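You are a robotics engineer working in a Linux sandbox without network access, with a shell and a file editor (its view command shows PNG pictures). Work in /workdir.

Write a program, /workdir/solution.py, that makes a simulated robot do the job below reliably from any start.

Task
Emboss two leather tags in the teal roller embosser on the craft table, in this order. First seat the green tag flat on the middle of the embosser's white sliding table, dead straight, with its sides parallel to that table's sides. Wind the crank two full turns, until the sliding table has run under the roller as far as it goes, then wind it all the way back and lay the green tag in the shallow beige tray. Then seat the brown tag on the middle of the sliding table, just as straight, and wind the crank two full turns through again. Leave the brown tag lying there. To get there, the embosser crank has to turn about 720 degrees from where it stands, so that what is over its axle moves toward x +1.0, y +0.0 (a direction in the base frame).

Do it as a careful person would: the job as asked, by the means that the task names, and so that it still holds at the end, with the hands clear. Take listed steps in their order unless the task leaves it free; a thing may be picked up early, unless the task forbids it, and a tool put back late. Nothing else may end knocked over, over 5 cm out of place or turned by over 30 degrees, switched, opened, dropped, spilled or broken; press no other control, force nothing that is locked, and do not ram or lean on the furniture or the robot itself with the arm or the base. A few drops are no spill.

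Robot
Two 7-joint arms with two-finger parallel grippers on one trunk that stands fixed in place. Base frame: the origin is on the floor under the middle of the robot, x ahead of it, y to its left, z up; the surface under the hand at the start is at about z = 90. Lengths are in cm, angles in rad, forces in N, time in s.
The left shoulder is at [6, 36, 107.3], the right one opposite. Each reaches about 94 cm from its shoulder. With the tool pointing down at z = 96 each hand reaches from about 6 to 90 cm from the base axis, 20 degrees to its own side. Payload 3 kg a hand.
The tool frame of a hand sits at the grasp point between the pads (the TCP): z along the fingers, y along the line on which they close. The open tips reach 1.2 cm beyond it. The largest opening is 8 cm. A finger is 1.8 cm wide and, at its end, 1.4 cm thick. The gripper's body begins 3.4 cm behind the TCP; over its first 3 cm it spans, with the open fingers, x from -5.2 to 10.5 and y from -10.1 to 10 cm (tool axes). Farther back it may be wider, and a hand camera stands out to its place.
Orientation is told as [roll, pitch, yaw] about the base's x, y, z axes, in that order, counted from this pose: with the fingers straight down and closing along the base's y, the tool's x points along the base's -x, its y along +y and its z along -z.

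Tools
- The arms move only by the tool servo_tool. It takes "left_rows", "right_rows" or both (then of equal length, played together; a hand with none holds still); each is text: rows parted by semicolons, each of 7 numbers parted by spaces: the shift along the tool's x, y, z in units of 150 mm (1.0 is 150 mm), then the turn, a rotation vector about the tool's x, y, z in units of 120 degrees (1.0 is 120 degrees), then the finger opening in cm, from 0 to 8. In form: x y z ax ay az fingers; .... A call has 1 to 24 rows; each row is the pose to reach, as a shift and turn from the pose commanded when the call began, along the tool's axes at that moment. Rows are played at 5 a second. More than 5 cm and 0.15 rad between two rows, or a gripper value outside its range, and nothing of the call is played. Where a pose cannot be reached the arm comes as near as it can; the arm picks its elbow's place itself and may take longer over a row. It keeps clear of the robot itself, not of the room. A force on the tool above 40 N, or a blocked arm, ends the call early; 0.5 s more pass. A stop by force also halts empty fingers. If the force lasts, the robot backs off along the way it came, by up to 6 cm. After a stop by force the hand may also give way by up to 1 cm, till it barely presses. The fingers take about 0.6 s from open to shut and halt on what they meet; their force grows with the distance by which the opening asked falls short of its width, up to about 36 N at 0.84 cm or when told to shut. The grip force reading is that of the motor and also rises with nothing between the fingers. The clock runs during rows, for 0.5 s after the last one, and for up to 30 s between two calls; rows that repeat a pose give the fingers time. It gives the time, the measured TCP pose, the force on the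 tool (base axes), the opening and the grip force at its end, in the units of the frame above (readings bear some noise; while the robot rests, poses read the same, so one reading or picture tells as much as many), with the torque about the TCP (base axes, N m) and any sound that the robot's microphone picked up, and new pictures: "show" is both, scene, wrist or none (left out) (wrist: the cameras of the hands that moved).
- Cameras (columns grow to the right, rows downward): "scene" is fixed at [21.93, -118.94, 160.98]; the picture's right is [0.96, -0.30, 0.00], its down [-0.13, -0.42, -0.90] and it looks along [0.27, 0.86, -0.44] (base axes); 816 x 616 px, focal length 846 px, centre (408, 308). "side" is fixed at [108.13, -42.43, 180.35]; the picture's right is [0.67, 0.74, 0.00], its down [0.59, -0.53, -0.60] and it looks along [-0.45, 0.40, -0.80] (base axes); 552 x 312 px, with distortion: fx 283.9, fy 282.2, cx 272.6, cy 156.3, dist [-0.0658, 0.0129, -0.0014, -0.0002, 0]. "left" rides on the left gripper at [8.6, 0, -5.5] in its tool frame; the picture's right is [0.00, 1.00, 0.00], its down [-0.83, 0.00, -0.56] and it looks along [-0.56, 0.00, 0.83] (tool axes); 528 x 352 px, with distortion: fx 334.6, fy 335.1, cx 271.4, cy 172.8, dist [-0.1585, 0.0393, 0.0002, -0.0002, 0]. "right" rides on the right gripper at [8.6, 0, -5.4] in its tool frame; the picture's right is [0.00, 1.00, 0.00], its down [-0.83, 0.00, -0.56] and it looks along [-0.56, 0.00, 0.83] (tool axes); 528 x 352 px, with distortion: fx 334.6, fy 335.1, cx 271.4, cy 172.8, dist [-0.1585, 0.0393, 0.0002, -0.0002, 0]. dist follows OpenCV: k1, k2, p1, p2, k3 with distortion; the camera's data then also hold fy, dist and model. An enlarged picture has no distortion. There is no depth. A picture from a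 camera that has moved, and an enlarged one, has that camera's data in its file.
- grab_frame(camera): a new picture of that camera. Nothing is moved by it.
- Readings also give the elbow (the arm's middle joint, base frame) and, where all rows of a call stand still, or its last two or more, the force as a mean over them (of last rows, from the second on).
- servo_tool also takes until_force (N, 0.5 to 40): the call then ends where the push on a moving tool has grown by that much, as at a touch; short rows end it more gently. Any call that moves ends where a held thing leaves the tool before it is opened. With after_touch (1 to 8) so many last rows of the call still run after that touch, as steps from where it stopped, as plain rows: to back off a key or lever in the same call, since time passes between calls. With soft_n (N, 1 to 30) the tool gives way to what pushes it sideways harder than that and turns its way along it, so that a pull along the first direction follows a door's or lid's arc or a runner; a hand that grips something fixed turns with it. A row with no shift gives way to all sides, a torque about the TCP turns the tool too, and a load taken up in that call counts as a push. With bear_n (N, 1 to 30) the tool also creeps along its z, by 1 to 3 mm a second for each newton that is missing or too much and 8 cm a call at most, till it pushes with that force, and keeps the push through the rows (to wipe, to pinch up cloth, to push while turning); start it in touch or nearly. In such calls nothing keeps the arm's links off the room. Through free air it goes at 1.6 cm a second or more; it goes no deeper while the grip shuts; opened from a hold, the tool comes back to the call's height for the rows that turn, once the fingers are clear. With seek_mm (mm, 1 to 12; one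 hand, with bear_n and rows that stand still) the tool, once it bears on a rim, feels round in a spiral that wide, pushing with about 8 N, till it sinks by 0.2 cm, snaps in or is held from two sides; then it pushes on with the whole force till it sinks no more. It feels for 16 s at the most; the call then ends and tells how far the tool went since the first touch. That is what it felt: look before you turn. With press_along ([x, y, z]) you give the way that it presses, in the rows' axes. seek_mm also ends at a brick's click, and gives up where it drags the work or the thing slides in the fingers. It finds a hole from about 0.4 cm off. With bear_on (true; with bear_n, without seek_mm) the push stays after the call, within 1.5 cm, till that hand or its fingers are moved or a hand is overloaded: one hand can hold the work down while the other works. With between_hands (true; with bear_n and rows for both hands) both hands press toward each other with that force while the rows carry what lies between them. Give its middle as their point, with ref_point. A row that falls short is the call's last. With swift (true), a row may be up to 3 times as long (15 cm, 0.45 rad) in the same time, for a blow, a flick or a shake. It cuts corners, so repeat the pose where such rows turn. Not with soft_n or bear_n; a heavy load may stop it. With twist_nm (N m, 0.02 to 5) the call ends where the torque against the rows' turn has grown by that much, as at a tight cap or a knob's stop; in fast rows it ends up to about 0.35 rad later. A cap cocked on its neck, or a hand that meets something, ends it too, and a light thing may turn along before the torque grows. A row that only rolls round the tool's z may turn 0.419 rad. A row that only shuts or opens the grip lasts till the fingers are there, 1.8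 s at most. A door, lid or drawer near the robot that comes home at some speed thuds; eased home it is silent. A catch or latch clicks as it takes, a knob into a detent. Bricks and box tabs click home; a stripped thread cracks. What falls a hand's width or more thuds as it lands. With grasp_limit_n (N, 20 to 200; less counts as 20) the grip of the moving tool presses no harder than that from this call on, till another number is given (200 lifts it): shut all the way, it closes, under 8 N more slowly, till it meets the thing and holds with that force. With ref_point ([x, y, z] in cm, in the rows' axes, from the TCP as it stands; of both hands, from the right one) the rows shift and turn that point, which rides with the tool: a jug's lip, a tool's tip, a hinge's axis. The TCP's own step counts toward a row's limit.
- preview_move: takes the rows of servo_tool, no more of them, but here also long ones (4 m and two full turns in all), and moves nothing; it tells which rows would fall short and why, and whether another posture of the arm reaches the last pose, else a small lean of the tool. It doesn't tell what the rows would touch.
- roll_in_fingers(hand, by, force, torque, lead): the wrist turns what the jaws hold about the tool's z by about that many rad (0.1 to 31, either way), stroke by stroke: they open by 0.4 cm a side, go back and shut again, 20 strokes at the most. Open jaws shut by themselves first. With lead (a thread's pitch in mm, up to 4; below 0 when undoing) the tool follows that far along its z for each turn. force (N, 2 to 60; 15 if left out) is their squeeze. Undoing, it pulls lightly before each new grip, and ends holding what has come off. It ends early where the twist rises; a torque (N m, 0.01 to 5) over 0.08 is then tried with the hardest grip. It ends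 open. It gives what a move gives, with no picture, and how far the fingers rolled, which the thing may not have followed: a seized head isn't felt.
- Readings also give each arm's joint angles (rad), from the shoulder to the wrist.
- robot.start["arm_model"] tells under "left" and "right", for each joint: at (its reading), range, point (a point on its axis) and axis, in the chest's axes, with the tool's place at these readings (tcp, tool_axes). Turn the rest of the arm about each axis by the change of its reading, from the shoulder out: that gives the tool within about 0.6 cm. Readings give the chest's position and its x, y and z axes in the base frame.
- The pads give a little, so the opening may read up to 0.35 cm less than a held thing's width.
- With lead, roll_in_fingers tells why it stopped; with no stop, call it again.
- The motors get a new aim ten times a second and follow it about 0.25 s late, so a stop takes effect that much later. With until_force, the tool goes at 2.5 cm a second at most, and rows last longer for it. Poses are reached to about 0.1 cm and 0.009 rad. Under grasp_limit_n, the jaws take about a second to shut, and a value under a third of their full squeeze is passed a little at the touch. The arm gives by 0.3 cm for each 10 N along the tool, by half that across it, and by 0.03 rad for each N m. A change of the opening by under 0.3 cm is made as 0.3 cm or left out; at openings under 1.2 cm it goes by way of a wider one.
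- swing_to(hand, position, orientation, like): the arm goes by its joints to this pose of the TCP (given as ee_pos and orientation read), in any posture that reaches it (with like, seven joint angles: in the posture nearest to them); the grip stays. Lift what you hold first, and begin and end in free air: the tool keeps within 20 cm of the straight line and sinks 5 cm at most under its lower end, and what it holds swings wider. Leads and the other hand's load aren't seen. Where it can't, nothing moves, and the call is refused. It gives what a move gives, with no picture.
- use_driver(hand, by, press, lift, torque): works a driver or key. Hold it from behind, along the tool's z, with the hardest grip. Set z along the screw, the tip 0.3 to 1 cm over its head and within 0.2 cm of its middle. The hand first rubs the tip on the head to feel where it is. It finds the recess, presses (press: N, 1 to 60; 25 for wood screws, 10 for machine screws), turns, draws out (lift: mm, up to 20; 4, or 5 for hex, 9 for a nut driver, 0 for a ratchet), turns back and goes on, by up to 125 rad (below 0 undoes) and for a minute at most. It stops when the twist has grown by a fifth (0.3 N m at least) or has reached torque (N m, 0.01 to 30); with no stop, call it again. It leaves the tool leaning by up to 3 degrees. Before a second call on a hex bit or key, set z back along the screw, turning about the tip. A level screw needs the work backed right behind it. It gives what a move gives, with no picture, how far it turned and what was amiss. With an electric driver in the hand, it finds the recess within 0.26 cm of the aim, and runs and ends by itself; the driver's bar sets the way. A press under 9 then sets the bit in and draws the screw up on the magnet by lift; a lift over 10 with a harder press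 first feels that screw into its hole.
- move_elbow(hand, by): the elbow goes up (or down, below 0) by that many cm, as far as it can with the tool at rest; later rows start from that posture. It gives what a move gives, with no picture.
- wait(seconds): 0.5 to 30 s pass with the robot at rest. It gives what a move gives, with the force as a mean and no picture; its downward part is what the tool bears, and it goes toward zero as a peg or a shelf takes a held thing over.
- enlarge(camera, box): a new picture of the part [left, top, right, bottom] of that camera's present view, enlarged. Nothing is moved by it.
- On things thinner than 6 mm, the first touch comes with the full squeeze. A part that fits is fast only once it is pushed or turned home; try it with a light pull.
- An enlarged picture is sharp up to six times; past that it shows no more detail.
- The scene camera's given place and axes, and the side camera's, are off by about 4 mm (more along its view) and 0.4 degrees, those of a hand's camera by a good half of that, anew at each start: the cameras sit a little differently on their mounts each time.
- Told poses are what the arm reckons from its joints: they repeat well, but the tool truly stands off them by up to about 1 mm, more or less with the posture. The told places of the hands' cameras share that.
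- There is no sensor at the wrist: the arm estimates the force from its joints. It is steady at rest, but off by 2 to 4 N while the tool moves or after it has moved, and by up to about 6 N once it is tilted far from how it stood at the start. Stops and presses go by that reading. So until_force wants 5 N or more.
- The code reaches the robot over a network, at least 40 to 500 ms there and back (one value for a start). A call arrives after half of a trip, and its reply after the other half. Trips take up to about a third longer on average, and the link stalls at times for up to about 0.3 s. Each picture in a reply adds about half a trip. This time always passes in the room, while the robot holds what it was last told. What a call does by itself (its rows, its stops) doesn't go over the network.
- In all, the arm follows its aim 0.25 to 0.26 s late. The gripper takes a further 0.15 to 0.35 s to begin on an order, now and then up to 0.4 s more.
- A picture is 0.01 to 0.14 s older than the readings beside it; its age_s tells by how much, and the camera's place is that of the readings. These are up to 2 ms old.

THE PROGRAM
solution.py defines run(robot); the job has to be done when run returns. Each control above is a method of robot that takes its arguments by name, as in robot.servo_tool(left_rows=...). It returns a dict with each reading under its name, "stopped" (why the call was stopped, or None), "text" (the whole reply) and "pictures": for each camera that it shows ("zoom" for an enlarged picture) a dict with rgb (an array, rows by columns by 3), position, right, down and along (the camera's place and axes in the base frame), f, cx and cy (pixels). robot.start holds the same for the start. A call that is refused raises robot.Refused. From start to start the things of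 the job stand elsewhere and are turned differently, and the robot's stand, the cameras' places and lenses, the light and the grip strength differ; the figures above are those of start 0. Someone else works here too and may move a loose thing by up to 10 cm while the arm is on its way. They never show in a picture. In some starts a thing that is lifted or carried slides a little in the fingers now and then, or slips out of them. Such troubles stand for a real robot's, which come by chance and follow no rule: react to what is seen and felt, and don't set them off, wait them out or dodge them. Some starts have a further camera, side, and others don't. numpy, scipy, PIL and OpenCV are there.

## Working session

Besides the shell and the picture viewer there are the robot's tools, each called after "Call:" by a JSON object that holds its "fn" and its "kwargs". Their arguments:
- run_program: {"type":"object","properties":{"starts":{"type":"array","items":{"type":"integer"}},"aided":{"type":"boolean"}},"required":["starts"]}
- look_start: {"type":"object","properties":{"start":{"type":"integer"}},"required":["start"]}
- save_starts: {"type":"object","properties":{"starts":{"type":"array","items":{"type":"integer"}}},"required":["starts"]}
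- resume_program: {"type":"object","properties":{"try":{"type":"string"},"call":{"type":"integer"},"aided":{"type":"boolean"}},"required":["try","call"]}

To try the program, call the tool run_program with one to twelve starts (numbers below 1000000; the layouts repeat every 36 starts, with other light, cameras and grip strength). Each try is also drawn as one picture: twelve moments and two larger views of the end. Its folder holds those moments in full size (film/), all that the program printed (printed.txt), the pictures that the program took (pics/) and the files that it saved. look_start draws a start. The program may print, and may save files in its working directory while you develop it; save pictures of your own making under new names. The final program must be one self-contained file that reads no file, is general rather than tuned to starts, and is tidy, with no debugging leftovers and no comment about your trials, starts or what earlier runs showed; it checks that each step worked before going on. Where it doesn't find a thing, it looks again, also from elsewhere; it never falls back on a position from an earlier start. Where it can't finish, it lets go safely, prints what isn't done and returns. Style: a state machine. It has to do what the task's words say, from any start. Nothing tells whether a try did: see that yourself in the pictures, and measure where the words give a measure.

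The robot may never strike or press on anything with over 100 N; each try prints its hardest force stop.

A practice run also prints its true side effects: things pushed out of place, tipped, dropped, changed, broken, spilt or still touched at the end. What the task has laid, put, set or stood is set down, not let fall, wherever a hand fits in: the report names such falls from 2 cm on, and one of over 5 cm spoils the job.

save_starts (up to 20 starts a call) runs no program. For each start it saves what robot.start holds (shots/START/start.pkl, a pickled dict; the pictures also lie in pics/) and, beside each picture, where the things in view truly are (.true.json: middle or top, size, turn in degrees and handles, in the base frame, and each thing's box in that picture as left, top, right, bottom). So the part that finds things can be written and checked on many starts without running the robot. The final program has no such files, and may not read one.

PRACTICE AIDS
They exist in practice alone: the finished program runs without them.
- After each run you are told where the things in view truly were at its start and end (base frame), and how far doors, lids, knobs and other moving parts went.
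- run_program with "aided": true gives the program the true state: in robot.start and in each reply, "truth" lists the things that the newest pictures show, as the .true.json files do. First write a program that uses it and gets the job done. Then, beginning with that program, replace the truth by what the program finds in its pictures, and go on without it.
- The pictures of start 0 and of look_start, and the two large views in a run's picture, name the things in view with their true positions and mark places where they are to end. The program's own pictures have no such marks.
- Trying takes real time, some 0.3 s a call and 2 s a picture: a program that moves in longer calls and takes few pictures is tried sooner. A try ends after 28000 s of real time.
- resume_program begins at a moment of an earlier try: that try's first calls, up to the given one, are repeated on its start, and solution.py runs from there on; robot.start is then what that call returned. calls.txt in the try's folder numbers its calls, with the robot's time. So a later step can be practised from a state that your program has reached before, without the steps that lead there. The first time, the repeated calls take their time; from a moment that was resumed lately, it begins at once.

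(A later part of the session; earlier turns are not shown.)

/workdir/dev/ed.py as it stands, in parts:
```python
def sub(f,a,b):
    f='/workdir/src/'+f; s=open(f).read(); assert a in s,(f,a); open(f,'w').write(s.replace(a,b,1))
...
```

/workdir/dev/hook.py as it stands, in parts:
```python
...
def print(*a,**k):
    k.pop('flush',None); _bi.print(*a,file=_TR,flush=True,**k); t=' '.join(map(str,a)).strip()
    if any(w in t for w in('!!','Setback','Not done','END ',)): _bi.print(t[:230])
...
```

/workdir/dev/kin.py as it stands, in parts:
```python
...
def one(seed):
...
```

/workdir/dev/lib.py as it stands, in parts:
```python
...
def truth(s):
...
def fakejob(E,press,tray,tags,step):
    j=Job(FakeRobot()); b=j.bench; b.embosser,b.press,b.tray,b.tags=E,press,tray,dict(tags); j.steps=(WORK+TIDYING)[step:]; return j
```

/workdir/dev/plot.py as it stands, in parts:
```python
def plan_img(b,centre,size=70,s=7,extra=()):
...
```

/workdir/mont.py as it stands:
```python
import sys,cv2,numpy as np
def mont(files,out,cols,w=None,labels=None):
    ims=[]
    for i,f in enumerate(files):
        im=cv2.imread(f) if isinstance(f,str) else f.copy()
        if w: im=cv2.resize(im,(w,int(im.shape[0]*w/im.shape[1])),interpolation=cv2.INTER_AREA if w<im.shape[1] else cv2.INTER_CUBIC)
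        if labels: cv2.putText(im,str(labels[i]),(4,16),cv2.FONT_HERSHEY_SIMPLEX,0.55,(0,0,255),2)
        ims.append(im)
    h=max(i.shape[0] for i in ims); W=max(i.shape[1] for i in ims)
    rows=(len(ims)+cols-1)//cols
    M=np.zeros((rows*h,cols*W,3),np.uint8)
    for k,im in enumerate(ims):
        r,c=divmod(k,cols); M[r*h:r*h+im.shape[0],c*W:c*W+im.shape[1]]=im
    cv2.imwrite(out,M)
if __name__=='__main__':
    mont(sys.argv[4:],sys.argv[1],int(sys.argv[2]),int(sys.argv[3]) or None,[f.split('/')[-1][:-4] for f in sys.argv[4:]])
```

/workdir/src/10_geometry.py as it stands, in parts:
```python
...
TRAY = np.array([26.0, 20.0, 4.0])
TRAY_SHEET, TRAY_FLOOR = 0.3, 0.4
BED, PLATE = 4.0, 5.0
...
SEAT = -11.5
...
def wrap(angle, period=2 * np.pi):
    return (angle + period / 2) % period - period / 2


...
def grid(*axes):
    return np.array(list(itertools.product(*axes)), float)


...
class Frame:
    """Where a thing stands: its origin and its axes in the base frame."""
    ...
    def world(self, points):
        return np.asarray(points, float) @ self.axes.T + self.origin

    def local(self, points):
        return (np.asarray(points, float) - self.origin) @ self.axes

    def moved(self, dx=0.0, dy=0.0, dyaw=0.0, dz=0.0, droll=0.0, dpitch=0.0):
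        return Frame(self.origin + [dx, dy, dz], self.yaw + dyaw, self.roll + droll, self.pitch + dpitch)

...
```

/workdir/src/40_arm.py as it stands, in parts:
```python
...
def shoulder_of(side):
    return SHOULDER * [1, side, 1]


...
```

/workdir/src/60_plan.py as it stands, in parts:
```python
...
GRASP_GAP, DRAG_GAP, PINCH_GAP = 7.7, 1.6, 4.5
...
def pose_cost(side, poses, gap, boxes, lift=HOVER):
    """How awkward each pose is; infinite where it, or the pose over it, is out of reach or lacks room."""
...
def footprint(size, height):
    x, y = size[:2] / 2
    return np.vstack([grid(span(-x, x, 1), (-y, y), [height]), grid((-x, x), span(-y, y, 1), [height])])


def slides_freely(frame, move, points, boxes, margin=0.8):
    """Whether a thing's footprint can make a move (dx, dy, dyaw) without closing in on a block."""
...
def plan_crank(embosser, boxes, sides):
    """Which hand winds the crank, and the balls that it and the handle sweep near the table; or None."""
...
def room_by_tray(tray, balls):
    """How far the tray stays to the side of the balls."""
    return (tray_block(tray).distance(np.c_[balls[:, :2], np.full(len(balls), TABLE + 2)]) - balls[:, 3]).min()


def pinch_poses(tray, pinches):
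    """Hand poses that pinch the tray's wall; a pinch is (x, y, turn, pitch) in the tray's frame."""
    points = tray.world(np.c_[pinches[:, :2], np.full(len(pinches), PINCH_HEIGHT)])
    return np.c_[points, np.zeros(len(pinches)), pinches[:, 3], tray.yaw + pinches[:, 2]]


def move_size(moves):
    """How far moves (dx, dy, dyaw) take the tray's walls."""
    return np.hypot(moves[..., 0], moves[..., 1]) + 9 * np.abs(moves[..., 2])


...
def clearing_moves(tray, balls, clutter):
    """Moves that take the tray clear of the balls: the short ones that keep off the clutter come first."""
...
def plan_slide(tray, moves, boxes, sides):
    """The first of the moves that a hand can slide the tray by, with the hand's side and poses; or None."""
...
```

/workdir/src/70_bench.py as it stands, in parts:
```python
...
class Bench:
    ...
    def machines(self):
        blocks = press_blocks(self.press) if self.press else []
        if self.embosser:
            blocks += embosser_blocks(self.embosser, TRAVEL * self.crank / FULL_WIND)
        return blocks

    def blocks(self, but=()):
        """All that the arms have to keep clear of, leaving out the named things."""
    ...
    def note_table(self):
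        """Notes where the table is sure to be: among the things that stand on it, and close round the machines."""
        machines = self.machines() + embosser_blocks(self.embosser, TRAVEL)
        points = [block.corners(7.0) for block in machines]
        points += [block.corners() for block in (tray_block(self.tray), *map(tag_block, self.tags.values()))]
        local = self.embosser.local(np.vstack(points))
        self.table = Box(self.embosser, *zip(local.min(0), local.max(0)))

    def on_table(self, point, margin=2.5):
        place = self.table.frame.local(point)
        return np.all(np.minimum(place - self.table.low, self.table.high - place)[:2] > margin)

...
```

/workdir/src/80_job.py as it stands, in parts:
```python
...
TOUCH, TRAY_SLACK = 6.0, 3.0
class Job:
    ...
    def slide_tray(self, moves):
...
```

```bash
cd /workdir; cat src/80_job.py
```

```text
# ---------------------------------------------------------------- the state machine

Step = namedtuple("Step", "state colour target text")
WORK = [Step("survey", None, None, "find the embosser, the tray and the tags"),
        Step("find_tag", "green", "seat", "seat the green tag on the sliding table"),
        Step("clear_tray", None, FULL_WIND, "wind the green tag through"),
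        Step("clear_tray", None, 0.0, "wind the sliding table back"),
        Step("find_tag", "green", "tray", "lay the green tag in the tray"),
        Step("find_tag", "brown", "seat", "seat the brown tag on the sliding table"),
        Step("clear_tray", None, FULL_WIND, "wind the brown tag through")]
TIDYING = [Step("return_tray", None, None, "leave the tray where it stood"),
           Step("withdraw", None, None, "take the hands clear")]
MOST_VISITS, MOST_SETBACKS, MOST_MISSES = 24, 6, 4
TOUCH, TRAY_SLACK = 6.0, 3.0


class Job:
    """Each state is a method that does one part of the work, checks it and names the next state."""

    def __init__(self, robot):
        self.bench = Bench(robot)
        self.steps = WORK + TIDYING
        self.visits = Counter()
        self.views = []
        self.hand = self.plan = self.carried = None
        self.caged = False
        self.tray_shift = np.zeros(3)

    @property
    def step(self):
        return self.steps[0]

    def run(self):
        state = "first_look"
        while state:
            self.visits[state] += 1
            if self.visits[state] > MOST_VISITS or self.visits["setbacks"] >= MOST_SETBACKS:
                state = "give_up"
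            try:
                state = getattr(self, state)()
            except Slipped:
                state = "lost_tag"
            except (Stuck, self.bench.robot.Refused) as trouble:
                print(f"Setback in {state}: {trouble}")
                self.visits["setbacks"] += 1
                state = "recover"

    def step_done(self):
        print(f"Done: {self.steps.pop(0).text}.")
        self.visits.clear()
        return self.step.state if self.steps else None

    def give_up(self):
        """Drops the step and the work that builds on it.  The tidying up is still done."""
        dropped = self.steps[:max(len(self.steps) - len(TIDYING), 1)]
        for step in dropped:
            print(f"Not done: {step.text}.")
        self.steps = self.steps[len(dropped):]
        self.visits.clear()
        return "recover" if self.steps else None

    def recover(self):
        self.let_go()
        return self.step.state

    def withdraw(self):
        for hand in sorted(self.bench.hands.values(), key=lambda hand: hand is not self.hand):
            if not self.bench.park(hand):
                raise Stuck(f"no place to park the {hand.name} hand")
        return self.step_done()

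    def let_go(self):
        """Frees the working hand: sets a held tag down, if it can where it was taken from, opens and lifts."""
        hand = self.hand
        if self.caged:
            self.leave_crank()
        elif hand:
            if hand.laden:
                hand.move(raised(hand.pose, 1), 0.5, until_force=15)
                self.bench.go(hand, raised(self.plan.start, HOVER), but=[self.carried], comfort=2.0)
                hand.move(raised(hand.pose, TABLE + TIP - 0.3 - hand.pose[2]), 0.25, until_force=TOUCH)
                self.release_tag()
            hand.grip(min(max(hand.gap + 1.5, PINCH_GAP), OPEN), grasp_limit_n=200)
            if hand.pose[2] < TABLE + 20:
                hand.move(raised(hand.pose, 3), 0.5, until_force=15)

    # Finding the things

    def first_look(self):
        bench = self.bench
        pictures = bench.robot.start["pictures"]
        self.views = [View(picture) for name, picture in pictures.items() if name not in SIDES]
        for hand in bench.hands.values():
            hand.calibrate(pictures[hand.name])
            self.views.append(hand.view(pictures[hand.name]))
        return "survey"

    def survey(self):
        bench = self.bench
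        bench.embosser = find_embosser(self.views)
        if bench.embosser is None:
            return "look_around"
        bench.press = find_press(self.views, bench.embosser)
        _, crank_side = bench.look_at(bench.embosser.world([-3, -38, 0]), 46)
        self.views.append(crank_side)
        bench.press = find_press([crank_side, *self.views], bench.embosser)
        self.views.append(bench.look_at(bench.seat.origin, 26, [bench.embosser.yaw])[1])
        if not bench.see_plate(self.views[-1]):
            raise Stuck("the white table's edges are not clear")
        if bench.press:
            press, fit = fit_press(crank_side, Frame(bench.press.origin, bench.embosser.yaw))
            bench.press = press if fit.support > 0.6 else bench.press
        found = [bench.see_tray(self.views, bench.embosser.origin, 65),
                 *(bench.spot_tag(self.views, colour, bench.embosser.origin, 70) for colour in TAG_COLOURS)]
        if not all(found):
            return "look_around"
        bench.note_clutter(crank_side)
        bench.note_table()
        return self.step_done()

    def look_around(self):
        """Takes in another part of the table from high up, with the arms out of the room cameras' way."""
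        bench = self.bench
        spots = ((55, 15), (55, -15), (55, 45), (50, -45), (80, 0), (35, 0))
        self.views.append(bench.look_at(np.r_[spots[self.visits["look_around"] % len(spots)], TABLE], 50)[1])
        self.views += bench.room_views()
        return "survey"

    # Carrying a tag

    def goals(self):
        """Where the step's tag may be laid, each with a cost."""
        bench = self.bench
        if self.step.target == "seat":
            return [(0.0, bench.seat)]
        spots = grid((0, -3, 3, -5.5, 5.5), (0, -2.5, 2.5), [TRAY_FLOOR])
        return [(0.4 * np.hypot(*spot[:2]) + 0.5 * abs(turn), Frame(bench.tray.world(spot), bench.embosser.yaw + turn))
                for spot in spots for turn in np.radians((0, -35, 35, -75, 75))]

    def plan_tag(self, sides=(1, -1), near=None):
        bench, colour = self.bench, self.step.colour
        self.plan = plan_carry(bench.tags[colour], self.goals(), bench.blocks([colour]), sides, near)
        return self.plan

    def find_tag(self):
        """Looks at the tag where it was last known to be.  One whose outline stays unclear there is shifted."""
        bench, colour = self.bench, self.step.colour
        if self.step.target == "tray" and (self.visits["find_tag"] == 1 or self.visits["carry_tag"]):
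            bench.look_at_tray()
        last, plan = bench.tags[colour].origin, self.plan_tag()
        if plan and self.visits["find_tag"] == 1:
            _, view = bench.look_at(last, 27, [plan.start[5]], [plan.side])
        else:
            _, view = bench.look_at(last, 27 + 4 * self.visits["setbacks"])
        if bench.see_tag(view, colour, last, 19):
            return "pick_tag"
        if not bench.spot_tag([view], colour, last, 25):
            return "seek_tag"
        if np.linalg.norm((bench.tags[colour].origin - last)[:2]) > 3:
            return "find_tag"
        bench.tags[colour] = bench.tags[colour].moved(dz=2, droll=0.5)
        return "drag_tag"

    def seek_tag(self):
        """Looks for the tag from higher up, first where it was and then round the embosser, and from the room."""
        bench, colour = self.bench, self.step.colour
        last, tries = bench.tags[colour], self.visits["seek_tag"]
        bench.false_leads.append(Box(last, (-6, 6), (-6, 6), (0, 2 * TAG[2])))
        aim = last.origin if tries == 1 else bench.embosser.world(20 * heading(2.4 * tries) + [-10, 0, 0])
        _, view = bench.look_at(aim, 45)
        found = (bench.spot_tag([view], colour, aim, 45)
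                 or bench.spot_tag(bench.room_views(), colour, bench.embosser.origin, 70, bench.false_leads))
        return "find_tag" if found else "seek_tag"

    def pick_tag(self):
        """Looks once more from just above, lowers the fingertips until they touch, and grips the tag's sides."""
        bench, colour = self.bench, self.step.colour
        self.visits["misses"] += 1
        if self.visits["misses"] > MOST_MISSES:
            return "drag_tag"
        if not self.plan_tag():
            seated = bench.on_plate(bench.tags[colour].origin)
            return "fetch_tray" if seated and self.step.target == "tray" else "drag_tag"
        self.hand = hand = bench.hands[self.plan.side]
        aim = self.plan.start
        bench.travel(hand, raised(aim, HOVER), GRASP_GAP, comfort=2.0)
        if not bench.see_tag(hand.view(), colour, bench.tags[colour].origin, 12):
            return "find_tag"
        if not self.plan_tag([hand.side], aim) or stretch(*within_twist(hand.side, [aim, self.plan.start])) > 1.5:
            return "pick_tag"
        pick = self.plan.start
        hand.move(raised(pick, 1.0), 0.6, until_force=12)
        if hand.move(raised(pick, -0.45), 0.15, until_force=TOUCH):
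            hand.move(pick, 0.2)
        print("   touch", (hand.pose - pick)[:3].round(2), hand.force, end="")  #DEV
        if hand.pose[2] > pick[2] + 0.27:
            hand.move(raised(hand.pose, HOVER), 0.6)
            return "find_tag"
        hand.grip(0)
        hand.held, self.carried = hand_frame(self.plan.end).inner(self.plan.goal), colour
        hand.move(raised(hand.pose, HOVER), 0.5)
        self.visits["misses"] = 0
        return "carry_tag"

    def release_tag(self):
        """Notes that the tag lies where the hand had it."""
        self.bench.tags[self.carried] = self.bench.flat_under(hand_frame(self.hand.pose).outer(self.hand.held))
        self.hand.held = None

    def lost_tag(self):
        print("The tag is not in the fingers.")
        self.release_tag()
        self.hand.move(raised(self.hand.pose, 2), 0.5, GRASP_GAP, until_force=15)
        return self.step.state

    def carry_tag(self):
        over = raised(self.plan.end, hover_over(self.plan.goal))
        self.bench.travel(self.hand, over, but=[self.carried], comfort=2.0)
        return "lay_tag"

    def lay_tag(self):
        """Sees how the tag sits in the fingers, lowers it until it touches, and lets go."""
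        bench, hand, put = self.bench, self.hand, self.plan.end
        if self.step.target == "seat":
            tag = fit_held_tag(hand.view(), hand_frame(hand.pose).outer(hand.held))
            if tag:
                hand.held = hand_frame(hand.pose).inner(tag)
                aim = bench.seat.outer(tag.inner(hand_frame(hand.pose)))
                put = np.r_[aim.origin, aim.roll, aim.pitch, aim.yaw]
        if hand.move(raised(put, 0.8), 0.5, until_force=12) or hand.pose[2] < put[2] + 1.3:
            hand.move(raised(put, -0.5), 0.15, until_force=TOUCH)
        print("   touch", (hand.pose - within_twist(hand.side, put)).round(3), hand.force, end="")  #DEV
        if hand.pose[2] > put[2] + 0.7:
            raise Stuck("the tag met something before it was down")
        self.release_tag()
        hand.grip(GRASP_GAP)
        hand.move(raised(hand.pose, hover_over(self.plan.goal)), 0.6)
        return "check_seat" if self.step.target == "seat" else "check_tray"

    def check_seat(self):
        bench, colour = self.bench, self.step.colour
        again = self.visits["check_seat"] - 1
        sides = (1, -1) if again else [self.hand.side]
        _, view = bench.look_at(bench.seat.origin, 24 + again, [bench.embosser.yaw], sides)
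        if not bench.see_plate(view):
            return "check_seat"
        if not bench.see_tag(view, colour, bench.seat.origin, 19):
            return "find_tag"
        tag = bench.tags[colour]
        off = np.linalg.norm(tag.origin - bench.seat.origin)
        askew = np.degrees(abs(wrap(tag.yaw - bench.seat.yaw, np.pi)))
        print(f"The {colour} tag lies {off:.2f} cm off the middle and {askew:.2f} degrees off straight.")
        slack = 1 + 0.4 * again
        return self.step_done() if off < 0.35 * slack and askew < 0.7 * slack and tag.tilt < LEAN else "pick_tag"

    def check_tray(self):
        bench, colour = self.bench, self.step.colour
        view = bench.look_at_tray([self.hand.side])
        seen = bench.see_tag(view, colour, bench.tags[colour].origin, 19)
        tag = bench.tags[colour]
        inside = all(bench.in_tray(corner) for corner in tag_block(tag).corners())
        return self.step_done() if seen and inside and tag.tilt < LEAN and tag.origin[2] < TABLE + 1 else "find_tag"

    def drag_tag(self):
        """Draws a tag that leans, or cannot be gripped where it lies, to a better spot with the fingertips."""
        bench, colour = self.bench, self.step.colour
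        self.visits["misses"] = 0
        tag = bench.flat_under(bench.tags[colour])
        lift = HOVER + max(tag_block(bench.tags[colour]).corners()[:, 2].max() - tag.origin[2] - TAG[2], 0)
        supported = bench.on_plate if bench.on_plate(tag.origin) else bench.on_table
        plan = plan_drag(tag, self.goals(), bench.blocks([colour]), (1, -1), supported, lift)
        if plan is None:
            return "make_room"
        self.hand = hand = bench.hands[plan.side]
        bench.travel(hand, raised(plan.start, lift), DRAG_GAP, comfort=2.0)
        hand.move(raised(plan.start, -0.45), 0.18, until_force=TOUCH)
        print("   touch", (hand.pose - plan.start)[:3].round(2), (plan.end - plan.start)[:2].round(1), end="")  #DEV
        down = -UP @ hand_axes(hand.pose) @ TOOL_DOWN
        legs = int(stretch(plan.start, plan.end) / 9) + 1
        for _ in range(legs):
            hand.move(hand.pose + (plan.end - plan.start) / legs, 0.4, bear_n=8, press_along=down.tolist())
        bench.tags[colour] = plan.goal
        hand.move(raised(hand.pose, HOVER), 0.6)
        return "find_tag"

    # The tray

    def slide_tray(self, moves):
        bench = self.bench
        fixed = bench.machines() + [tag_block(tag) for tag in bench.tags.values() if not bench.in_tray(tag.origin)]
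        margin = 0.2 if self.visits["setbacks"] else 0.8
        free = (move for move in moves if bench.on_table(bench.tray.moved(*move).origin, 6.0)
                and slides_freely(bench.tray, move, footprint(TRAY, 0.2), fixed, margin))
        plan = plan_slide(bench.tray, free, bench.blocks(["tray"]), (1, -1))
        if plan is None:
            raise Stuck("the tray cannot be slid")
        move, side, poses = plan
        self.hand = hand = bench.hands[side]
        bench.travel(hand, raised(poses[0], 3.5), PINCH_GAP, comfort=2.0)
        if not hand.move(poses[0], 0.4, until_force=8):
            raise Stuck("the fingers met the tray's rim")
        hand.grip(0, grasp_limit_n=20)
        start, before = hand.pose, bench.tray
        print("   pinch", hand.gap, move.round(2), end="")  #DEV
        if hand.gap < TRAY_SHEET / 3:
            raise Stuck("the fingers missed the tray's wall")
        if not hand.follow(poses[1:], until_force=15):
            move = move * min(stretch(start, hand.pose) / stretch(poses[0], poses[-1]), 1.0)
        self.tray_shift += move
        bench.move_tray(before.moved(*move))
        hand.grip(3.0, grasp_limit_n=200)
        hand.move(raised(hand.pose, 3.5), 0.6)
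        bench.look_at_tray([side])
        surprise = np.r_[(bench.tray.origin - before.origin)[:2], bench.tray.yaw - before.yaw] - move
        print("   surprise", surprise.round(2), end="")  #DEV
        self.tray_shift += surprise

    def clear_tray(self):
        """The handle dips below the tray's rim, so a tray that stands in its way is slid aside for the time."""
        bench = self.bench
        if self.caged:
            return "wind"
        crank = plan_crank(bench.embosser, bench.blocks(["crank", "tray"]), (1, -1))
        if crank is None:
            raise Stuck("the crank is out of the hands' reach")
        if self.visits["clear_tray"] == 1 or self.visits["setbacks"]:
            bench.look_at_tray()
        print("   room %.1f" % room_by_tray(bench.tray, crank[1]), end="")  #DEV
        if room_by_tray(bench.tray, crank[1]) < 0.8:
            self.slide_tray(clearing_moves(bench.tray, crank[1], bench.clutter))
            return "clear_tray"
        self.hand = bench.hands[crank[0]]
        return "take_crank"

    def make_room(self):
        """Slides the tray farther from a tag that it hems in."""
        bench, place = self.bench, self.bench.tags[self.step.colour].origin
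        distance = room_by_tray(bench.tray, np.array([[*place, 0]]))
        if not 0 < distance < 14:
            raise Stuck(f"the {self.step.colour} tag is out of the hands' reach")
        self.slide_tray(clearing_moves(bench.tray, np.array([[*place, distance + 2]]), bench.clutter))
        return "find_tag"

    def fetch_tray(self):
        """Brings a tray that was slid out of the hands' reach back for the tag."""
        if move_size(self.tray_shift) < TRAY_SLACK:
            return "drag_tag"
        self.slide_tray(homeward_moves(self.tray_shift))
        return "find_tag"

    def return_tray(self):
        bench, tries = self.bench, self.visits["return_tray"]
        if move_size(self.tray_shift) < (1.0 if tries == 1 else TRAY_SLACK):
            return self.step_done()
        if tries == 1 or self.visits["setbacks"]:
            bench.look_at_tray()
        self.slide_tray(homeward_moves(self.tray_shift))
        return "return_tray"

    # The crank

    def crank_path(self, angles, lift=0.0):
        poses = crank_poses(self.hand.side, self.bench.embosser, angles, lift)
        if poses is None:
            raise Stuck("the crank is out of the hand's reach")
        return poses

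    def take_crank(self):
        """Lowers the open fingers round the handle and closes the pads under it, so that it can turn in them."""
        bench, hand = self.bench, self.hand
        way = self.crank_path(bench.crank, span(CAGE_LIFT, 0, 0.4))
        bench.travel(hand, way[0], CAGE_OPEN, comfort=2.0)
        if not hand.follow(way[1:], until_force=8):
            raise Stuck("the fingers met the crank")
        hand.grip(CAGE_GAP)
        self.caged = True
        print("   cage gap", hand.gap, hand.force, end="")  #DEV
        if hand.gap > CAGE_GAP + 0.6:
            raise Stuck("the pads closed on the handle, not under it")
        return "wind"

    def leave_crank(self):
        self.hand.grip(CAGE_OPEN)
        self.caged = False
        self.hand.follow(self.crank_path(self.bench.crank, span(0, CAGE_LIFT, 0.6)), until_force=15)

    def hand_angle(self, near):
        """The crank angle at which the caging hand stands, counted to the turn that is nearest to near."""
        u, _, height = self.bench.embosser.local(hand_frame(self.hand.pose).world([0, 0, CAGE_DEPTH]))
        return near + wrap(np.arctan2(u, height - AXLE) - near)

    def turn_crank(self, end, step, force):
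        """Leads the handle round to an angle.  False if something held it back before."""
        bench = self.bench
        for part in in_calls(span(bench.crank, end, step)[1:]):
            free = self.hand.follow(self.crank_path(part), until_force=force)
            bench.crank = self.hand_angle(part.mean())
            print(" %.0f" % np.degrees(bench.crank), self.hand.force.round(), end="")  #DEV
            if not free:
                return False
        return True

    def wind(self):
        """Winds on until the sliding table is felt to meet its stop: twice held back at the same angle."""
        bench, target = self.bench, self.step.target
        way = 1 if target else -1
        extra = 4 * (self.visits["wind"] - 1)
        if way * (target - bench.crank) > 0.3 and not self.turn_crank(target - way * 0.2, 0.13, min(15 + extra, 32)):
            if self.visits["wind"] % 4 == 1:
                raise Stuck("something holds the crank back")
            return "wind"
        stops = []
        while len(stops) < 2 or abs(stops[-1] - stops[-2]) > 0.035:
            if self.turn_crank(target + way * 0.6, 0.025, min(8 + extra, 20)):
                raise Stuck("the sliding table met no stop")
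            stops.append(bench.crank)
        return "check_wind" if way * (bench.crank - target) > -0.03 else "wind"

    def check_wind(self):
        bench, target = self.bench, self.step.target
        travel = plate_travel(self.hand.view(), bench.embosser)
        print("   travel %.1f" % travel, end="")  #DEV
        if abs(travel - TRAVEL * target / FULL_WIND) > 3.5:
            self.leave_crank()
            bench.crank = FULL_WIND * travel / TRAVEL
            raise Stuck("the sliding table did not follow the crank")
        if self.steps[1].state != "clear_tray":
            self.leave_crank()
        bench.crank = target
        return self.step_done()


def run(robot):
    Job(robot).run()
```

```bash
cd /workdir; cat dev/mix.py; cat dev/kin.py; wc -l /tmp/x0.txt /tmp/x1.txt
```

```text
# mix.py FROM TO STEP | SEED: kin runs on shuffled layouts
import sys; _a=list(map(int,sys.argv[1:4])); sys.argv=['x']; __name__='k'
exec(open('/workdir/dev/kin.py').read())
_truth=truth; SEED=[0]
def truth(s):
    r=np.random.default_rng(SEED[0]+1000); T=_truth(s); E=T['E']; m=[embosser_blocks(E)[0],*embosser_bridge(E)[:2],press_blocks(T['press'])[0]]
    rel=lambda u,v:Frame(E.world([u,v,0]),r.uniform(0,np.pi))
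    while True:
        t=rel(r.uniform(-18,16),r.uniform(-35,-24)); fp=t.world(footprint(TRAY,.2))
        if min(b.distance(fp).min() for b in m)>.3 and E.local(fp)[:,0].min()>-31: break
    while True:
        g,b=rel(r.uniform(-19,12),r.uniform(14,30)),rel(r.uniform(-26,-2),r.uniform(21,38))
        if np.linalg.norm(g.origin-b.origin)>10.5 and min(x.distance(k.world(footprint(TAG,.2))).min() for x in m for k in(g,b))>1.5 and all(within_reach(k.origin*[1.08,1,1]) for k in(g,b)): break
    T.update(tray=t,green=g,brown=b); f=lambda k:np.r_[E.local(k.origin)[:2],np.degrees(wrap(k.yaw-E.yaw,np.pi))].round().astype(int)
    print(f(t),f(g),f(b),end=' '); return T
for seed in (range(*_a) if len(_a)>1 else _a):
    SEED[0]=seed; txt=one(seed)
    if len(_a)==1: print(txt)
# kinematic fake run of the state machine (perception from truth): kin.py FROM TO STEP
exec(open('/workdir/dev/lib.py').read())
import io,contextlib,traceback
W={}
def free_spot(b,f,rng,colour,spread):
    for k in range(200):
        g=b.flat_under(f.moved(*rng.normal(size=2)*(spread+k*.05),rng.normal()*.4)); P=g.world(footprint(TAG,.2))
        others=[x for x in higher_than(b.blocks([*b.tags]),g.origin[2])]+[tag_block(t) for c,t in W['tags'].items() if c!=colour]
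        if min(x.distance(P).min() for x in others)>0.05: return g
    return g
def play(self,poses,**lim):
    j,rng=W['job'],W['rng']; b=j.bench; r=dict(self.reading); n=self.name; W['rows']+=len(poses)+4; r['stopped']=None
    prev=np.vstack([self.pose,poses[:-1]]); 
    if np.linalg.norm((poses-prev)[:,:3],axis=1).max()>5 or np.abs(wrap((poses-prev)[:,3:])).max()>.15: raise FakeRobot.Refused('row too long')
    P=within_twist(self.side,poses); W['spare']=min(W['spare'],spare_reach(self.side,P).min())
    o=b.hands[-self.side]; W['gap']=min(W['gap'],armgap(self.side,P,o.pose))
    end=P[-1]; gap=self.asked_gap
    if W['held'] is not None and gap<1:
        slip=np.nonzero(rng.random(len(P))<W['p'])[0]
        if len(slip) and W['drops']<5:
            W['drops']+=1; end=P[slip[0]]; r['stopped']='the held thing left the tool'
            W['tags'][j.carried]=free_spot(b,hand_frame(end).outer(W['held']),rng,j.carried,1.0); W['held']=None
        else: gap=6
    elif W['held'] is not None:
        W['tags'][j.carried]=b.flat_under(hand_frame(end).outer(W['held'])); W['held']=None
    elif gap==0 and W['state']=='pick_tag':
        W['held']=hand_frame(j.plan.end).inner(j.plan.goal); gap=6
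    elif gap==0: gap=.3
    if 'bear_n' in lim: W['tags'][j.step.colour]=W['tags'][j.step.colour].moved(*(end-self.pose)[:2]); W['drags']+=1
    if W['state']=='pick_tag' and W['move'] and j.step.target=='seat' and rng.random()<.5 and W['held'] is None and self.pose[2]>100:
        W['move']=False; c=j.step.colour
        for k in range(50):
            g=free_spot(b,W['tags'][c].moved(*(rng.uniform(5,10)*heading(rng.uniform(0,7)))[:2]),rng,c,0)
            if b.on_table(g.origin,-2) and g.origin[2]==90 and within_reach(g.origin*[1.06,1,1]): W['tags'][c]=g; break
    r[n+'_ee_pos'],r[n+'_orientation'],r[n+'_finger_gap']=end[:3],end[3:],gap; self.reading=r
    if self.laden and (r['stopped'] or not self.spans_tag): raise Slipped('gone')
def body(side,P):
    c,r=arm_balls(side,P,hand_balls(8)[::3]); e=arm_shape(side,P)[2]; s=shoulder_of(side)
    return np.concatenate([c,np.stack([s+(e-s)*k for k in(0,.3,.6)],1)],1),np.r_[r,[8]*3]
def armgap(side,P,other):
    a,ra=body(side,P[::3]); c,rc=body(-side,other[None]); return (np.linalg.norm(a[:,:,None]-c[0],axis=3)-ra[:,None]-rc).min()
Hand.play=play; Hand.force=np.zeros(3); Hand.calibrate=lambda s,p:None
BLACK=np.zeros((352,528,3),np.uint8)
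def hview(self,picture=None):
    f=hand_frame(self.pose); A=f.axes@TOOL_DOWN
    return View(dict(rgb=BLACK,position=f.world(LENS),right=A@[0,1,0],down=A@[-.83,0,-.56],along=A@[-.56,0,.83],f=335,cx=271,cy=173),finger_blocks(f,self.gap))
Hand.view=hview; Bench.room_views=lambda s:['room']; Bench.see_plate=lambda s,v:True; Bench.note_clutter=lambda s,v:None
def see_tray(b,views,c,r):
    if b.tray is None: b.tray=W['T']['tray']
    return True
Bench.see_tray=see_tray
def shown(b,v,t): return 1 if v=='room' else v.visible(t.world(footprint(TAG,.4)),higher_than(b.machines(),t.origin[2])).mean()
def spot(b,views,colour,centre,radius,but=()):
    t=W['tags'][colour]
    if max(shown(b,v,t) for v in views)<.55 or np.abs((t.origin-centre)[:2]).max()>radius: return False
    b.tags[colour]=t.moved(*W['rng'].normal(size=3)*[.5,.5,.08]); return True
def see(b,v,colour,centre,radius):
    t=W['tags'][colour]
    if shown(b,v,t)<.45 or np.abs((t.origin-centre)[:2]).max()>radius: return False
    b.tags[colour]=t.moved(*W['rng'].normal(size=3)*[.04,.04,.002]); return True
Bench.spot_tag,Bench.see_tag=spot,see
_mt=Bench.move_tray
def mt(b,frame):
    for c,t in W['tags'].items():
        if b.in_tray(t.origin): W['tags'][c]=frame.outer(b.tray.inner(t))
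    _mt(b,frame); W['slides']+=1
Bench.move_tray=mt
find_embosser=lambda v:W['T']['E'].moved(*W['rng'].normal(size=3)*[.08,.08,.002]); find_press=lambda v,e:W['T']['press']; fit_press=lambda v,f:(f,Fit(0,0,0,0)); fit_held_tag=lambda v,e:e
def first(j): j.views=['room']; return 'survey'
def wind(j): j.turn_crank(j.step.target,.13,15); return 'check_wind'
Job.first_look,Job.wind=first,wind; plate_travel=lambda v,e:TRAVEL*W['job'].step.target/FULL_WIND
def wr(name):
    f=getattr(Job,name)
    def g(j): W['state']=name; W['job']=j; print('\n[%s]'%name,[np.round([*t.origin,np.degrees(t.yaw)],1).tolist() for t in W['tags'].values()] if name=='find_tag' else '',end=''); return f(j)
    setattr(Job,name,g)
for n in 'survey find_tag seek_tag pick_tag lost_tag carry_tag lay_tag check_seat check_tray drag_tag clear_tray fetch_tray make_room return_tray take_crank wind check_wind recover withdraw'.split(): wr(n)
def one(seed):
    rng=np.random.default_rng(seed); s=seed%36; T=truth(s); d=start(s); d.pop('pictures')
    W.clear(); W.update(rng=rng,T=T,tags={c:T[c] for c in('green','brown')},held=None,p=[0,.012,.025][(seed//36)%3],drops=0,drags=0,slides=0,move=seed>=36,rows=0,spare=9,gap=99)
    T['tray']=T['tray'].moved(*rng.normal(size=3)*[.2,.2,.01])
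    r=FakeRobot(); r.start=d; j=Job(r); out=io.StringIO(); t0=time.process_time()
    with contextlib.redirect_stdout(out):
        try: j.run()
        except Exception: print('\nSetback CRASH',traceback.format_exc()[-600:].replace('\n','|'))
    txt=out.getvalue(); bad=Counter(l[l.index('Setback'):] for l in txt.split('\n') if 'Setback' in l)
    dt=diff(j.bench.tray,T['tray'])
    print(seed,s,'FAIL' if 'Not done' in txt or 'CRASH' in txt else 'ok','drops',W['drops'],'drags',W['drags'],'slides',W['slides'],'rows',W['rows'],'spare %.1f gap %.1f tray %.1f %.0f cpu %.0f'%(W['spare'],W['gap'],np.hypot(*dt[:2]),dt[2],time.process_time()-t0),dict(bad) or '',flush=True)
    return txt
if __name__=='__main__':
    if len(sys.argv)==2: print(one(int(sys.argv[1])))
    else:
        for seed in range(*map(int,sys.argv[1:4])): one(seed)
   52 /tmp/x0.txt
   53 /tmp/x1.txt
  105 total
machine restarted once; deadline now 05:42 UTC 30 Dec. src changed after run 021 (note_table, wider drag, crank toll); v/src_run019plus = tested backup
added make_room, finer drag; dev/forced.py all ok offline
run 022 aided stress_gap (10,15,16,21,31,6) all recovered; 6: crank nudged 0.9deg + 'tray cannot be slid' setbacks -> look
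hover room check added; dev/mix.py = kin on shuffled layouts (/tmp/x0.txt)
```

```bash
cd /workdir; export OMP_NUM_THREADS=1 OPENBLAS_NUM_THREADS=1; cat dev/lib.py; cat dev/plot.py | head -40; grep -v " ok " /tmp/x0.txt /tmp/x1.txt | head; grep "Setback" /tmp/x0.txt /tmp/x1.txt | cut -c1-260
```

```text
import sys,pickle,time,glob,json
sys.path.insert(0,'/workdir'); sys.path.insert(0,'/workdir/dev')
for _f in sorted(glob.glob('/workdir/src/*.py')): exec(compile(open(_f).read(),_f,'exec'))
from mont import mont
def truth(s):
    import truth as T
    L=T.layout(s)
    if 'tray' not in L:
        for f in glob.glob(f'/workdir/shots/{s}/pics/*.true.json'):
            for t in json.load(open(f))['things']:
                if t['name']=='finished work tray' and 'top' in t: L['tray']=(np.array(t['top'][:2]),np.radians(t['yaw']))
    o=L['o'].copy(); o[2]=90
    out={'E':Frame(o,L['yaw'])}; out['press']=Frame(out['E'].world([0,-57,0]),L['yaw'])
    if 'tray' in L: out['tray']=Frame([*L['tray'][0],90],L['tray'][1])
    for n,t in zip(('green','brown'),L['tags']): out[n]=Frame([*t['centre'][:2],90],np.radians(t['yaw']+90))
    return out
def start(s): return pickle.load(open(f'/workdir/shots/{s}/start.pkl','rb'))
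def start_views(s,cal=True,side=True):
    d=start(s); V={}
    for k,p in d['pictures'].items():
        if k in('left','right'):
            pose=np.r_[d[k+'_ee_pos'],d[k+'_orientation']]; f=hand_frame(pose)
            off=camera_offset(View(p),pose) if cal else np.zeros(3)
            V[k]=View(p,finger_blocks(f,8),f.axes@off,camera_tint(View(p),pose))
        elif side or k!='side': V[k]=View(p)
    return V
def diff(a,b,per=2*np.pi):
    if a is None: return None
    return np.r_[b.local(a.origin)[:2],np.degrees(wrap(a.yaw-b.yaw,per))].round(2)
def bgr(v): return np.dstack([v.blue,v.green,v.red]).astype(np.uint8)
def drawboxes(v,boxes,im=None,col=(0,0,255),s=1):
    if im is None: im=cv2.resize(bgr(v),None,fx=s,fy=s,interpolation=cv2.INTER_CUBIC)
    for b in boxes:
        C=b.corners()
        for i in range(8):
            for j in range(i):
                if bin(i^j).count('1')==1:
                    px,ok=v.project(np.linspace(C[i],C[j],15)); px=(px[ok]+.5)*s-.5
                    if len(px)>1: cv2.polylines(im,[np.round(px*16).astype(np.int32)],False,col,1,cv2.LINE_AA,4)
    return im
def runlog(name):
    d=sorted(glob.glob(f'/workdir/runs/{name}*'),key=len)[0]; L=pickle.load(open(d+'/log.pkl','rb')); L['s']=int(d.split('start')[1]); L['T']=truth(L['s']%36); L['dir']=d
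    tints={w['hand']:camera_tint(View(w['pic']),w['pose']) for w in L['views'][:2]}
    for w in L['views']:
        w['tint']=tints[w['hand']]
        f=hand_frame(w['pose']); w['get']=(lambda w=w,f=f:View(w['pic'],finger_blocks(f,w['gap']),f.axes@w['off'],w['tint']))
    return L
np.set_printoptions(suppress=True,linewidth=170)
class FakeRobot:
    start={}
    class Refused(Exception): pass
def F4(a): return Frame(a[:3],np.radians(a[3]))
def fakejob(E,press,tray,tags,step):
    j=Job(FakeRobot()); b=j.bench; b.embosser,b.press,b.tray,b.tags=E,press,tray,dict(tags); j.steps=(WORK+TIDYING)[step:]; return j
def plan_img(b,centre,size=70,s=7,extra=()):
    im=np.full((size*s,size*s,3),255,np.uint8)
    def px(p): p=np.atleast_2d(p); return np.c_[(centre[1]-p[:,1])*s+size*s/2,(centre[0]-p[:,0])*s+size*s/2].astype(np.int32)
    for x in b.blocks()[1:]:
        h=x.corners()[:,2].max()-90; col=(0,0,255) if h>8 else (200,0,0) if h>1 else (0,150,0)
        cv2.polylines(im,[cv2.convexHull(px(x.corners()))],True,col,1,cv2.LINE_AA)
    cv2.polylines(im,[cv2.convexHull(px(b.table.corners()))],True,(180,180,180),1)
    for sd in(1,-1): cv2.circle(im,tuple(map(int,px(shoulder_of(sd))[0])),8,(0,0,0),-1)
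    for p,c in extra: cv2.circle(im,tuple(map(int,px(p)[0])),3,c,-1)
    return im
def load_dead(n):
    d=pickle.load(open(f'/tmp/dead{n}.pkl','rb')); j=fakejob(F4(d['E']),F4(d['press']),F4(d['tray']),{c:F4(t) for c,t in d['tags'].items()},d['step']); j.bench.table=Box(j.bench.embosser,*zip(*d['pts'])); j.tray_shift=d['shift']; return j
/tmp/x1.txt:[  6 -26 -61] [-16  15 -20] [-14  26 -44] 157 13 FAIL drops 3 drags 2 slides 0 rows 860 spare 0.9 gap 30.3 tray 0.0 0 cpu 32 {'Setback in clear_tray: the tray cannot be slid': 6}
/tmp/x0.txt:[ 11 -25  -9] [ 3 24 11] [-22  37 -73] 192 12 ok drops 1 drags 2 slides 2 rows 1775 spare 0.1 gap 18.5 tray 0.0 0 cpu 29 {'Setback in find_tag: no pose to look from': 1}
/tmp/x0.txt:[ -7 -28 -40] [11 17 77] [-5 36 42] 200 20 ok drops 4 drags 1 slides 2 rows 1952 spare 0.2 gap 26.3 tray 0.0 0 cpu 41 {'Setback in find_tag: no pose to look from': 1}
/tmp/x1.txt:[ -2 -33  14] [ -7  26 -18] [-12  35 -20] 123 15 ok drops 0 drags 0 slides 1 rows 1381 spare 2.6 gap 17.3 tray 0.0 -12 cpu 20 {'Setback in return_tray: the tray cannot be slid': 1}
/tmp/x1.txt:[  6 -26 -61] [-16  15 -20] [-14  26 -44] 157 13 FAIL drops 3 drags 2 slides 0 rows 860 spare 0.9 gap 30.3 tray 0.0 0 cpu 32 {'Setback in clear_tray: the tray cannot be slid': 6}
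/tmp/x1.txt:[-12 -24 -13] [-4 28 73] [-22  30   0] 169 25 ok drops 3 drags 2 slides 3 rows 2259 spare 1.6 gap 14.2 tray 0.0 0 cpu 43 {'Setback in make_room: the tray cannot be slid': 1}
```

```bash
cd /workdir; export OMP_NUM_THREADS=1 OPENBLAS_NUM_THREADS=1; cat > dev/case157.py <<'EOF'
exec(open('/workdir/dev/lib.py').read())
T=truth(13); E=T['E']; rel=lambda u,v,a:Frame(E.world([u,v,0]),E.yaw+np.radians(a))
j=fakejob(E,T['press'],rel(6,-26,-61),{'green':Frame(E.world([SEAT,0,PLATE]),E.yaw),'brown':rel(-14,26,-44)},2); b=j.bench; b.note_table()
print(E.origin,np.degrees(E.yaw),b.tray.origin)
side,sweep=plan_crank(E,b.blocks(['crank','tray']),(1,-1)); print(side,room_by_tray(b.tray,sweep))
mv=list(clearing_moves(b.tray,sweep,b.clutter)); print(len(mv),mv[:3])
fixed=b.machines()
a=[m for m in mv if b.on_table(b.tray.moved(*m).origin,6)]; print(len(a))
c=[m for m in a if slides_freely(b.tray,m,footprint(TRAY,.2),fixed,.2)]; print(len(c),c[:5])
print(plan_slide(b.tray,c,b.blocks(['tray']),(1,-1)))
im=plan_img(b,E.world([0,-15,0]),size=130,s=6,extra=[(p[:3],(0,200,200)) for p in sweep[::5]]); cv2.imwrite('/tmp/c157.png',im)
EOF
python dev/case157.py
```

```text
[85. -5. 90.] -0.0 [ 91. -31.  90.]
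-1 -3.2
1755 [array([ 7., -8.,  0.]), array([ 6., -9.,  0.]), array([ 8., -8.,  0.])]
1507
54 [array([12.        , -5.        ,  0.43633231]), array([13.        , -6.        ,  0.43633231]), array([ 6.        , -6.        ,  1.09083078]), array([ 5.        , -7.        ,  1.09083078]), array([13.        , -7.        ,  0.43633231])]
NoneTraceback (most recent call last):
  File "/workdir/dev/case157.py", line 11, in <module>
    im=plan_img(b,E.world([0,-15,0]),size=130,s=6,extra=[(p[:3],(0,200,200)) for p in sweep[::5]]); cv2.imwrite('/tmp/c157.png',im)
       ^^^^^^^^
NameError: name 'plan_img' is not defined. Did you mean: 'plan_drag'?
```

```bash
cd /workdir; export OMP_NUM_THREADS=1 OPENBLAS_NUM_THREADS=1; pkill -f mix.py; cat dev/ed.py; cat > /tmp/e.py <<'EOF'
exec(open('/workdir/dev/ed.py').read())
sub('80_job.py','''    def slide_tray(self, moves):
        bench = self.bench
''','''    def slide_tray(self, moves):
        """Pinches the tray's wall and slides it by the first move that can be made, or else by half of one."""
        bench = self.bench
''')
sub('80_job.py','''        free = (move for move in moves if bench.on_table(bench.tray.moved(*move).origin, 6.0)
                and slides_freely(bench.tray, move, footprint(TRAY, 0.2), fixed, margin))
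        plan = plan_slide(bench.tray, free, bench.blocks(["tray"]), (1, -1))
''','''        free, again = itertools.tee(move for move in moves if bench.on_table(bench.tray.moved(*move).origin, 6.0)
                                    and slides_freely(bench.tray, move, footprint(TRAY, 0.2), fixed, margin))
        halves = (move / 2 for move in again if move_size(move) > 2 * TRAY_SLACK)
        plan = plan_slide(bench.tray, itertools.chain(free, halves), bench.blocks(["tray"]), (1, -1))
''')
EOF
python /tmp/e.py; python dev/mix.py 157 | tail -30
```

```text
def sub(f,a,b):
    f='/workdir/src/'+f; s=open(f).read(); assert a in s,(f,a); open(f,'w').write(s.replace(a,b,1))
def between(f,a,b,new):
    f='/workdir/src/'+f; s=open(f).read(); i=s.index(a); j=s.index(b,i) if b else len(s); open(f,'w').write(s[:i]+new+s[j:])
[check_seat] The green tag lies 0.01 cm off the middle and 0.14 degrees off straight.
Done: seat the green tag on the sliding table.

[clear_tray]    room -3.2Setback in clear_tray: the tray cannot be slid

[recover] 
[clear_tray]    room -3.2Setback in clear_tray: the tray cannot be slid

[recover] 
[clear_tray]    room -3.2Setback in clear_tray: the tray cannot be slid

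[recover] 
[clear_tray]    room -3.2Setback in clear_tray: the tray cannot be slid

[recover] 
[clear_tray]    room -3.2Setback in clear_tray: the tray cannot be slid

[recover] 
[clear_tray]    room -3.2Setback in clear_tray: the tray cannot be slid
Not done: wind the green tag through.
Not done: wind the sliding table back.
Not done: lay the green tag in the tray.
Not done: seat the brown tag on the sliding table.
Not done: wind the brown tag through.

[recover] 
[return_tray] Done: leave the tray where it stood.

[withdraw] Done: take the hands clear.
```

```bash
cd /workdir; export OMP_NUM_THREADS=1 OPENBLAS_NUM_THREADS=1; cat > dev/case157.py <<'EOF'
exec(open('/workdir/dev/plot.py').read())
for s in range(36):
    T=truth(s); E=T['E']; t=T['tray']
    print(s,E.origin[:2].round(),np.degrees(E.yaw).round(),'tray',t.origin[:2].round(),E.local(t.origin)[:2].round(),np.degrees(wrap(t.yaw-E.yaw,np.pi)).round(),'d %.0f'%np.linalg.norm((t.origin-shoulder_of(-1))[:2]))
T=truth(13); E=T['E']; rel=lambda u,v,a:Frame(E.world([u,v,0]),E.yaw+np.radians(a))
j=fakejob(E,T['press'],rel(6,-26,-61),{'green':Frame(E.world([SEAT,0,PLATE]),E.yaw),'brown':rel(-14,26,-44)},2); b=j.bench; b.note_table()
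x, y = TRAY[:2] / 2 - TRAY_SHEET / 2
pinches = np.vstack([grid((0, -4, 4, -8, 8), (-y, y), (0, np.pi), (0, -0.12,-.3)),grid((-x, x), (0, -3, 3, -6, 6), (-np.pi / 2, np.pi / 2), (0, -0.12,-.3))])
for side in (1,-1):
    c=pose_cost(side, pinch_poses(b.tray, pinches), PINCH_GAP, b.blocks(['tray']), 3.5); print(side,np.c_[pinches,c][np.isfinite(c)].round(2))
side,sweep=plan_crank(E,b.blocks(['crank','tray']),(1,-1))
im=plan_img(b,E.world([-30,-15,0]),size=130,s=6,extra=[(p[:3],(0,200,200)) for p in sweep[::5]]); cv2.imwrite('/tmp/c157.png',im)
EOF
python dev/case157.py
```

```text
Traceback (most recent call last):
  File "/workdir/dev/case157.py", line 3, in <module>
    T=truth(s); E=T['E']; t=T['tray']
      ^^^^^
NameError: name 'truth' is not defined
```

View /tmp/c157.png

```text
The path /tmp/c157.png does not exist. Please provide a valid path.
```

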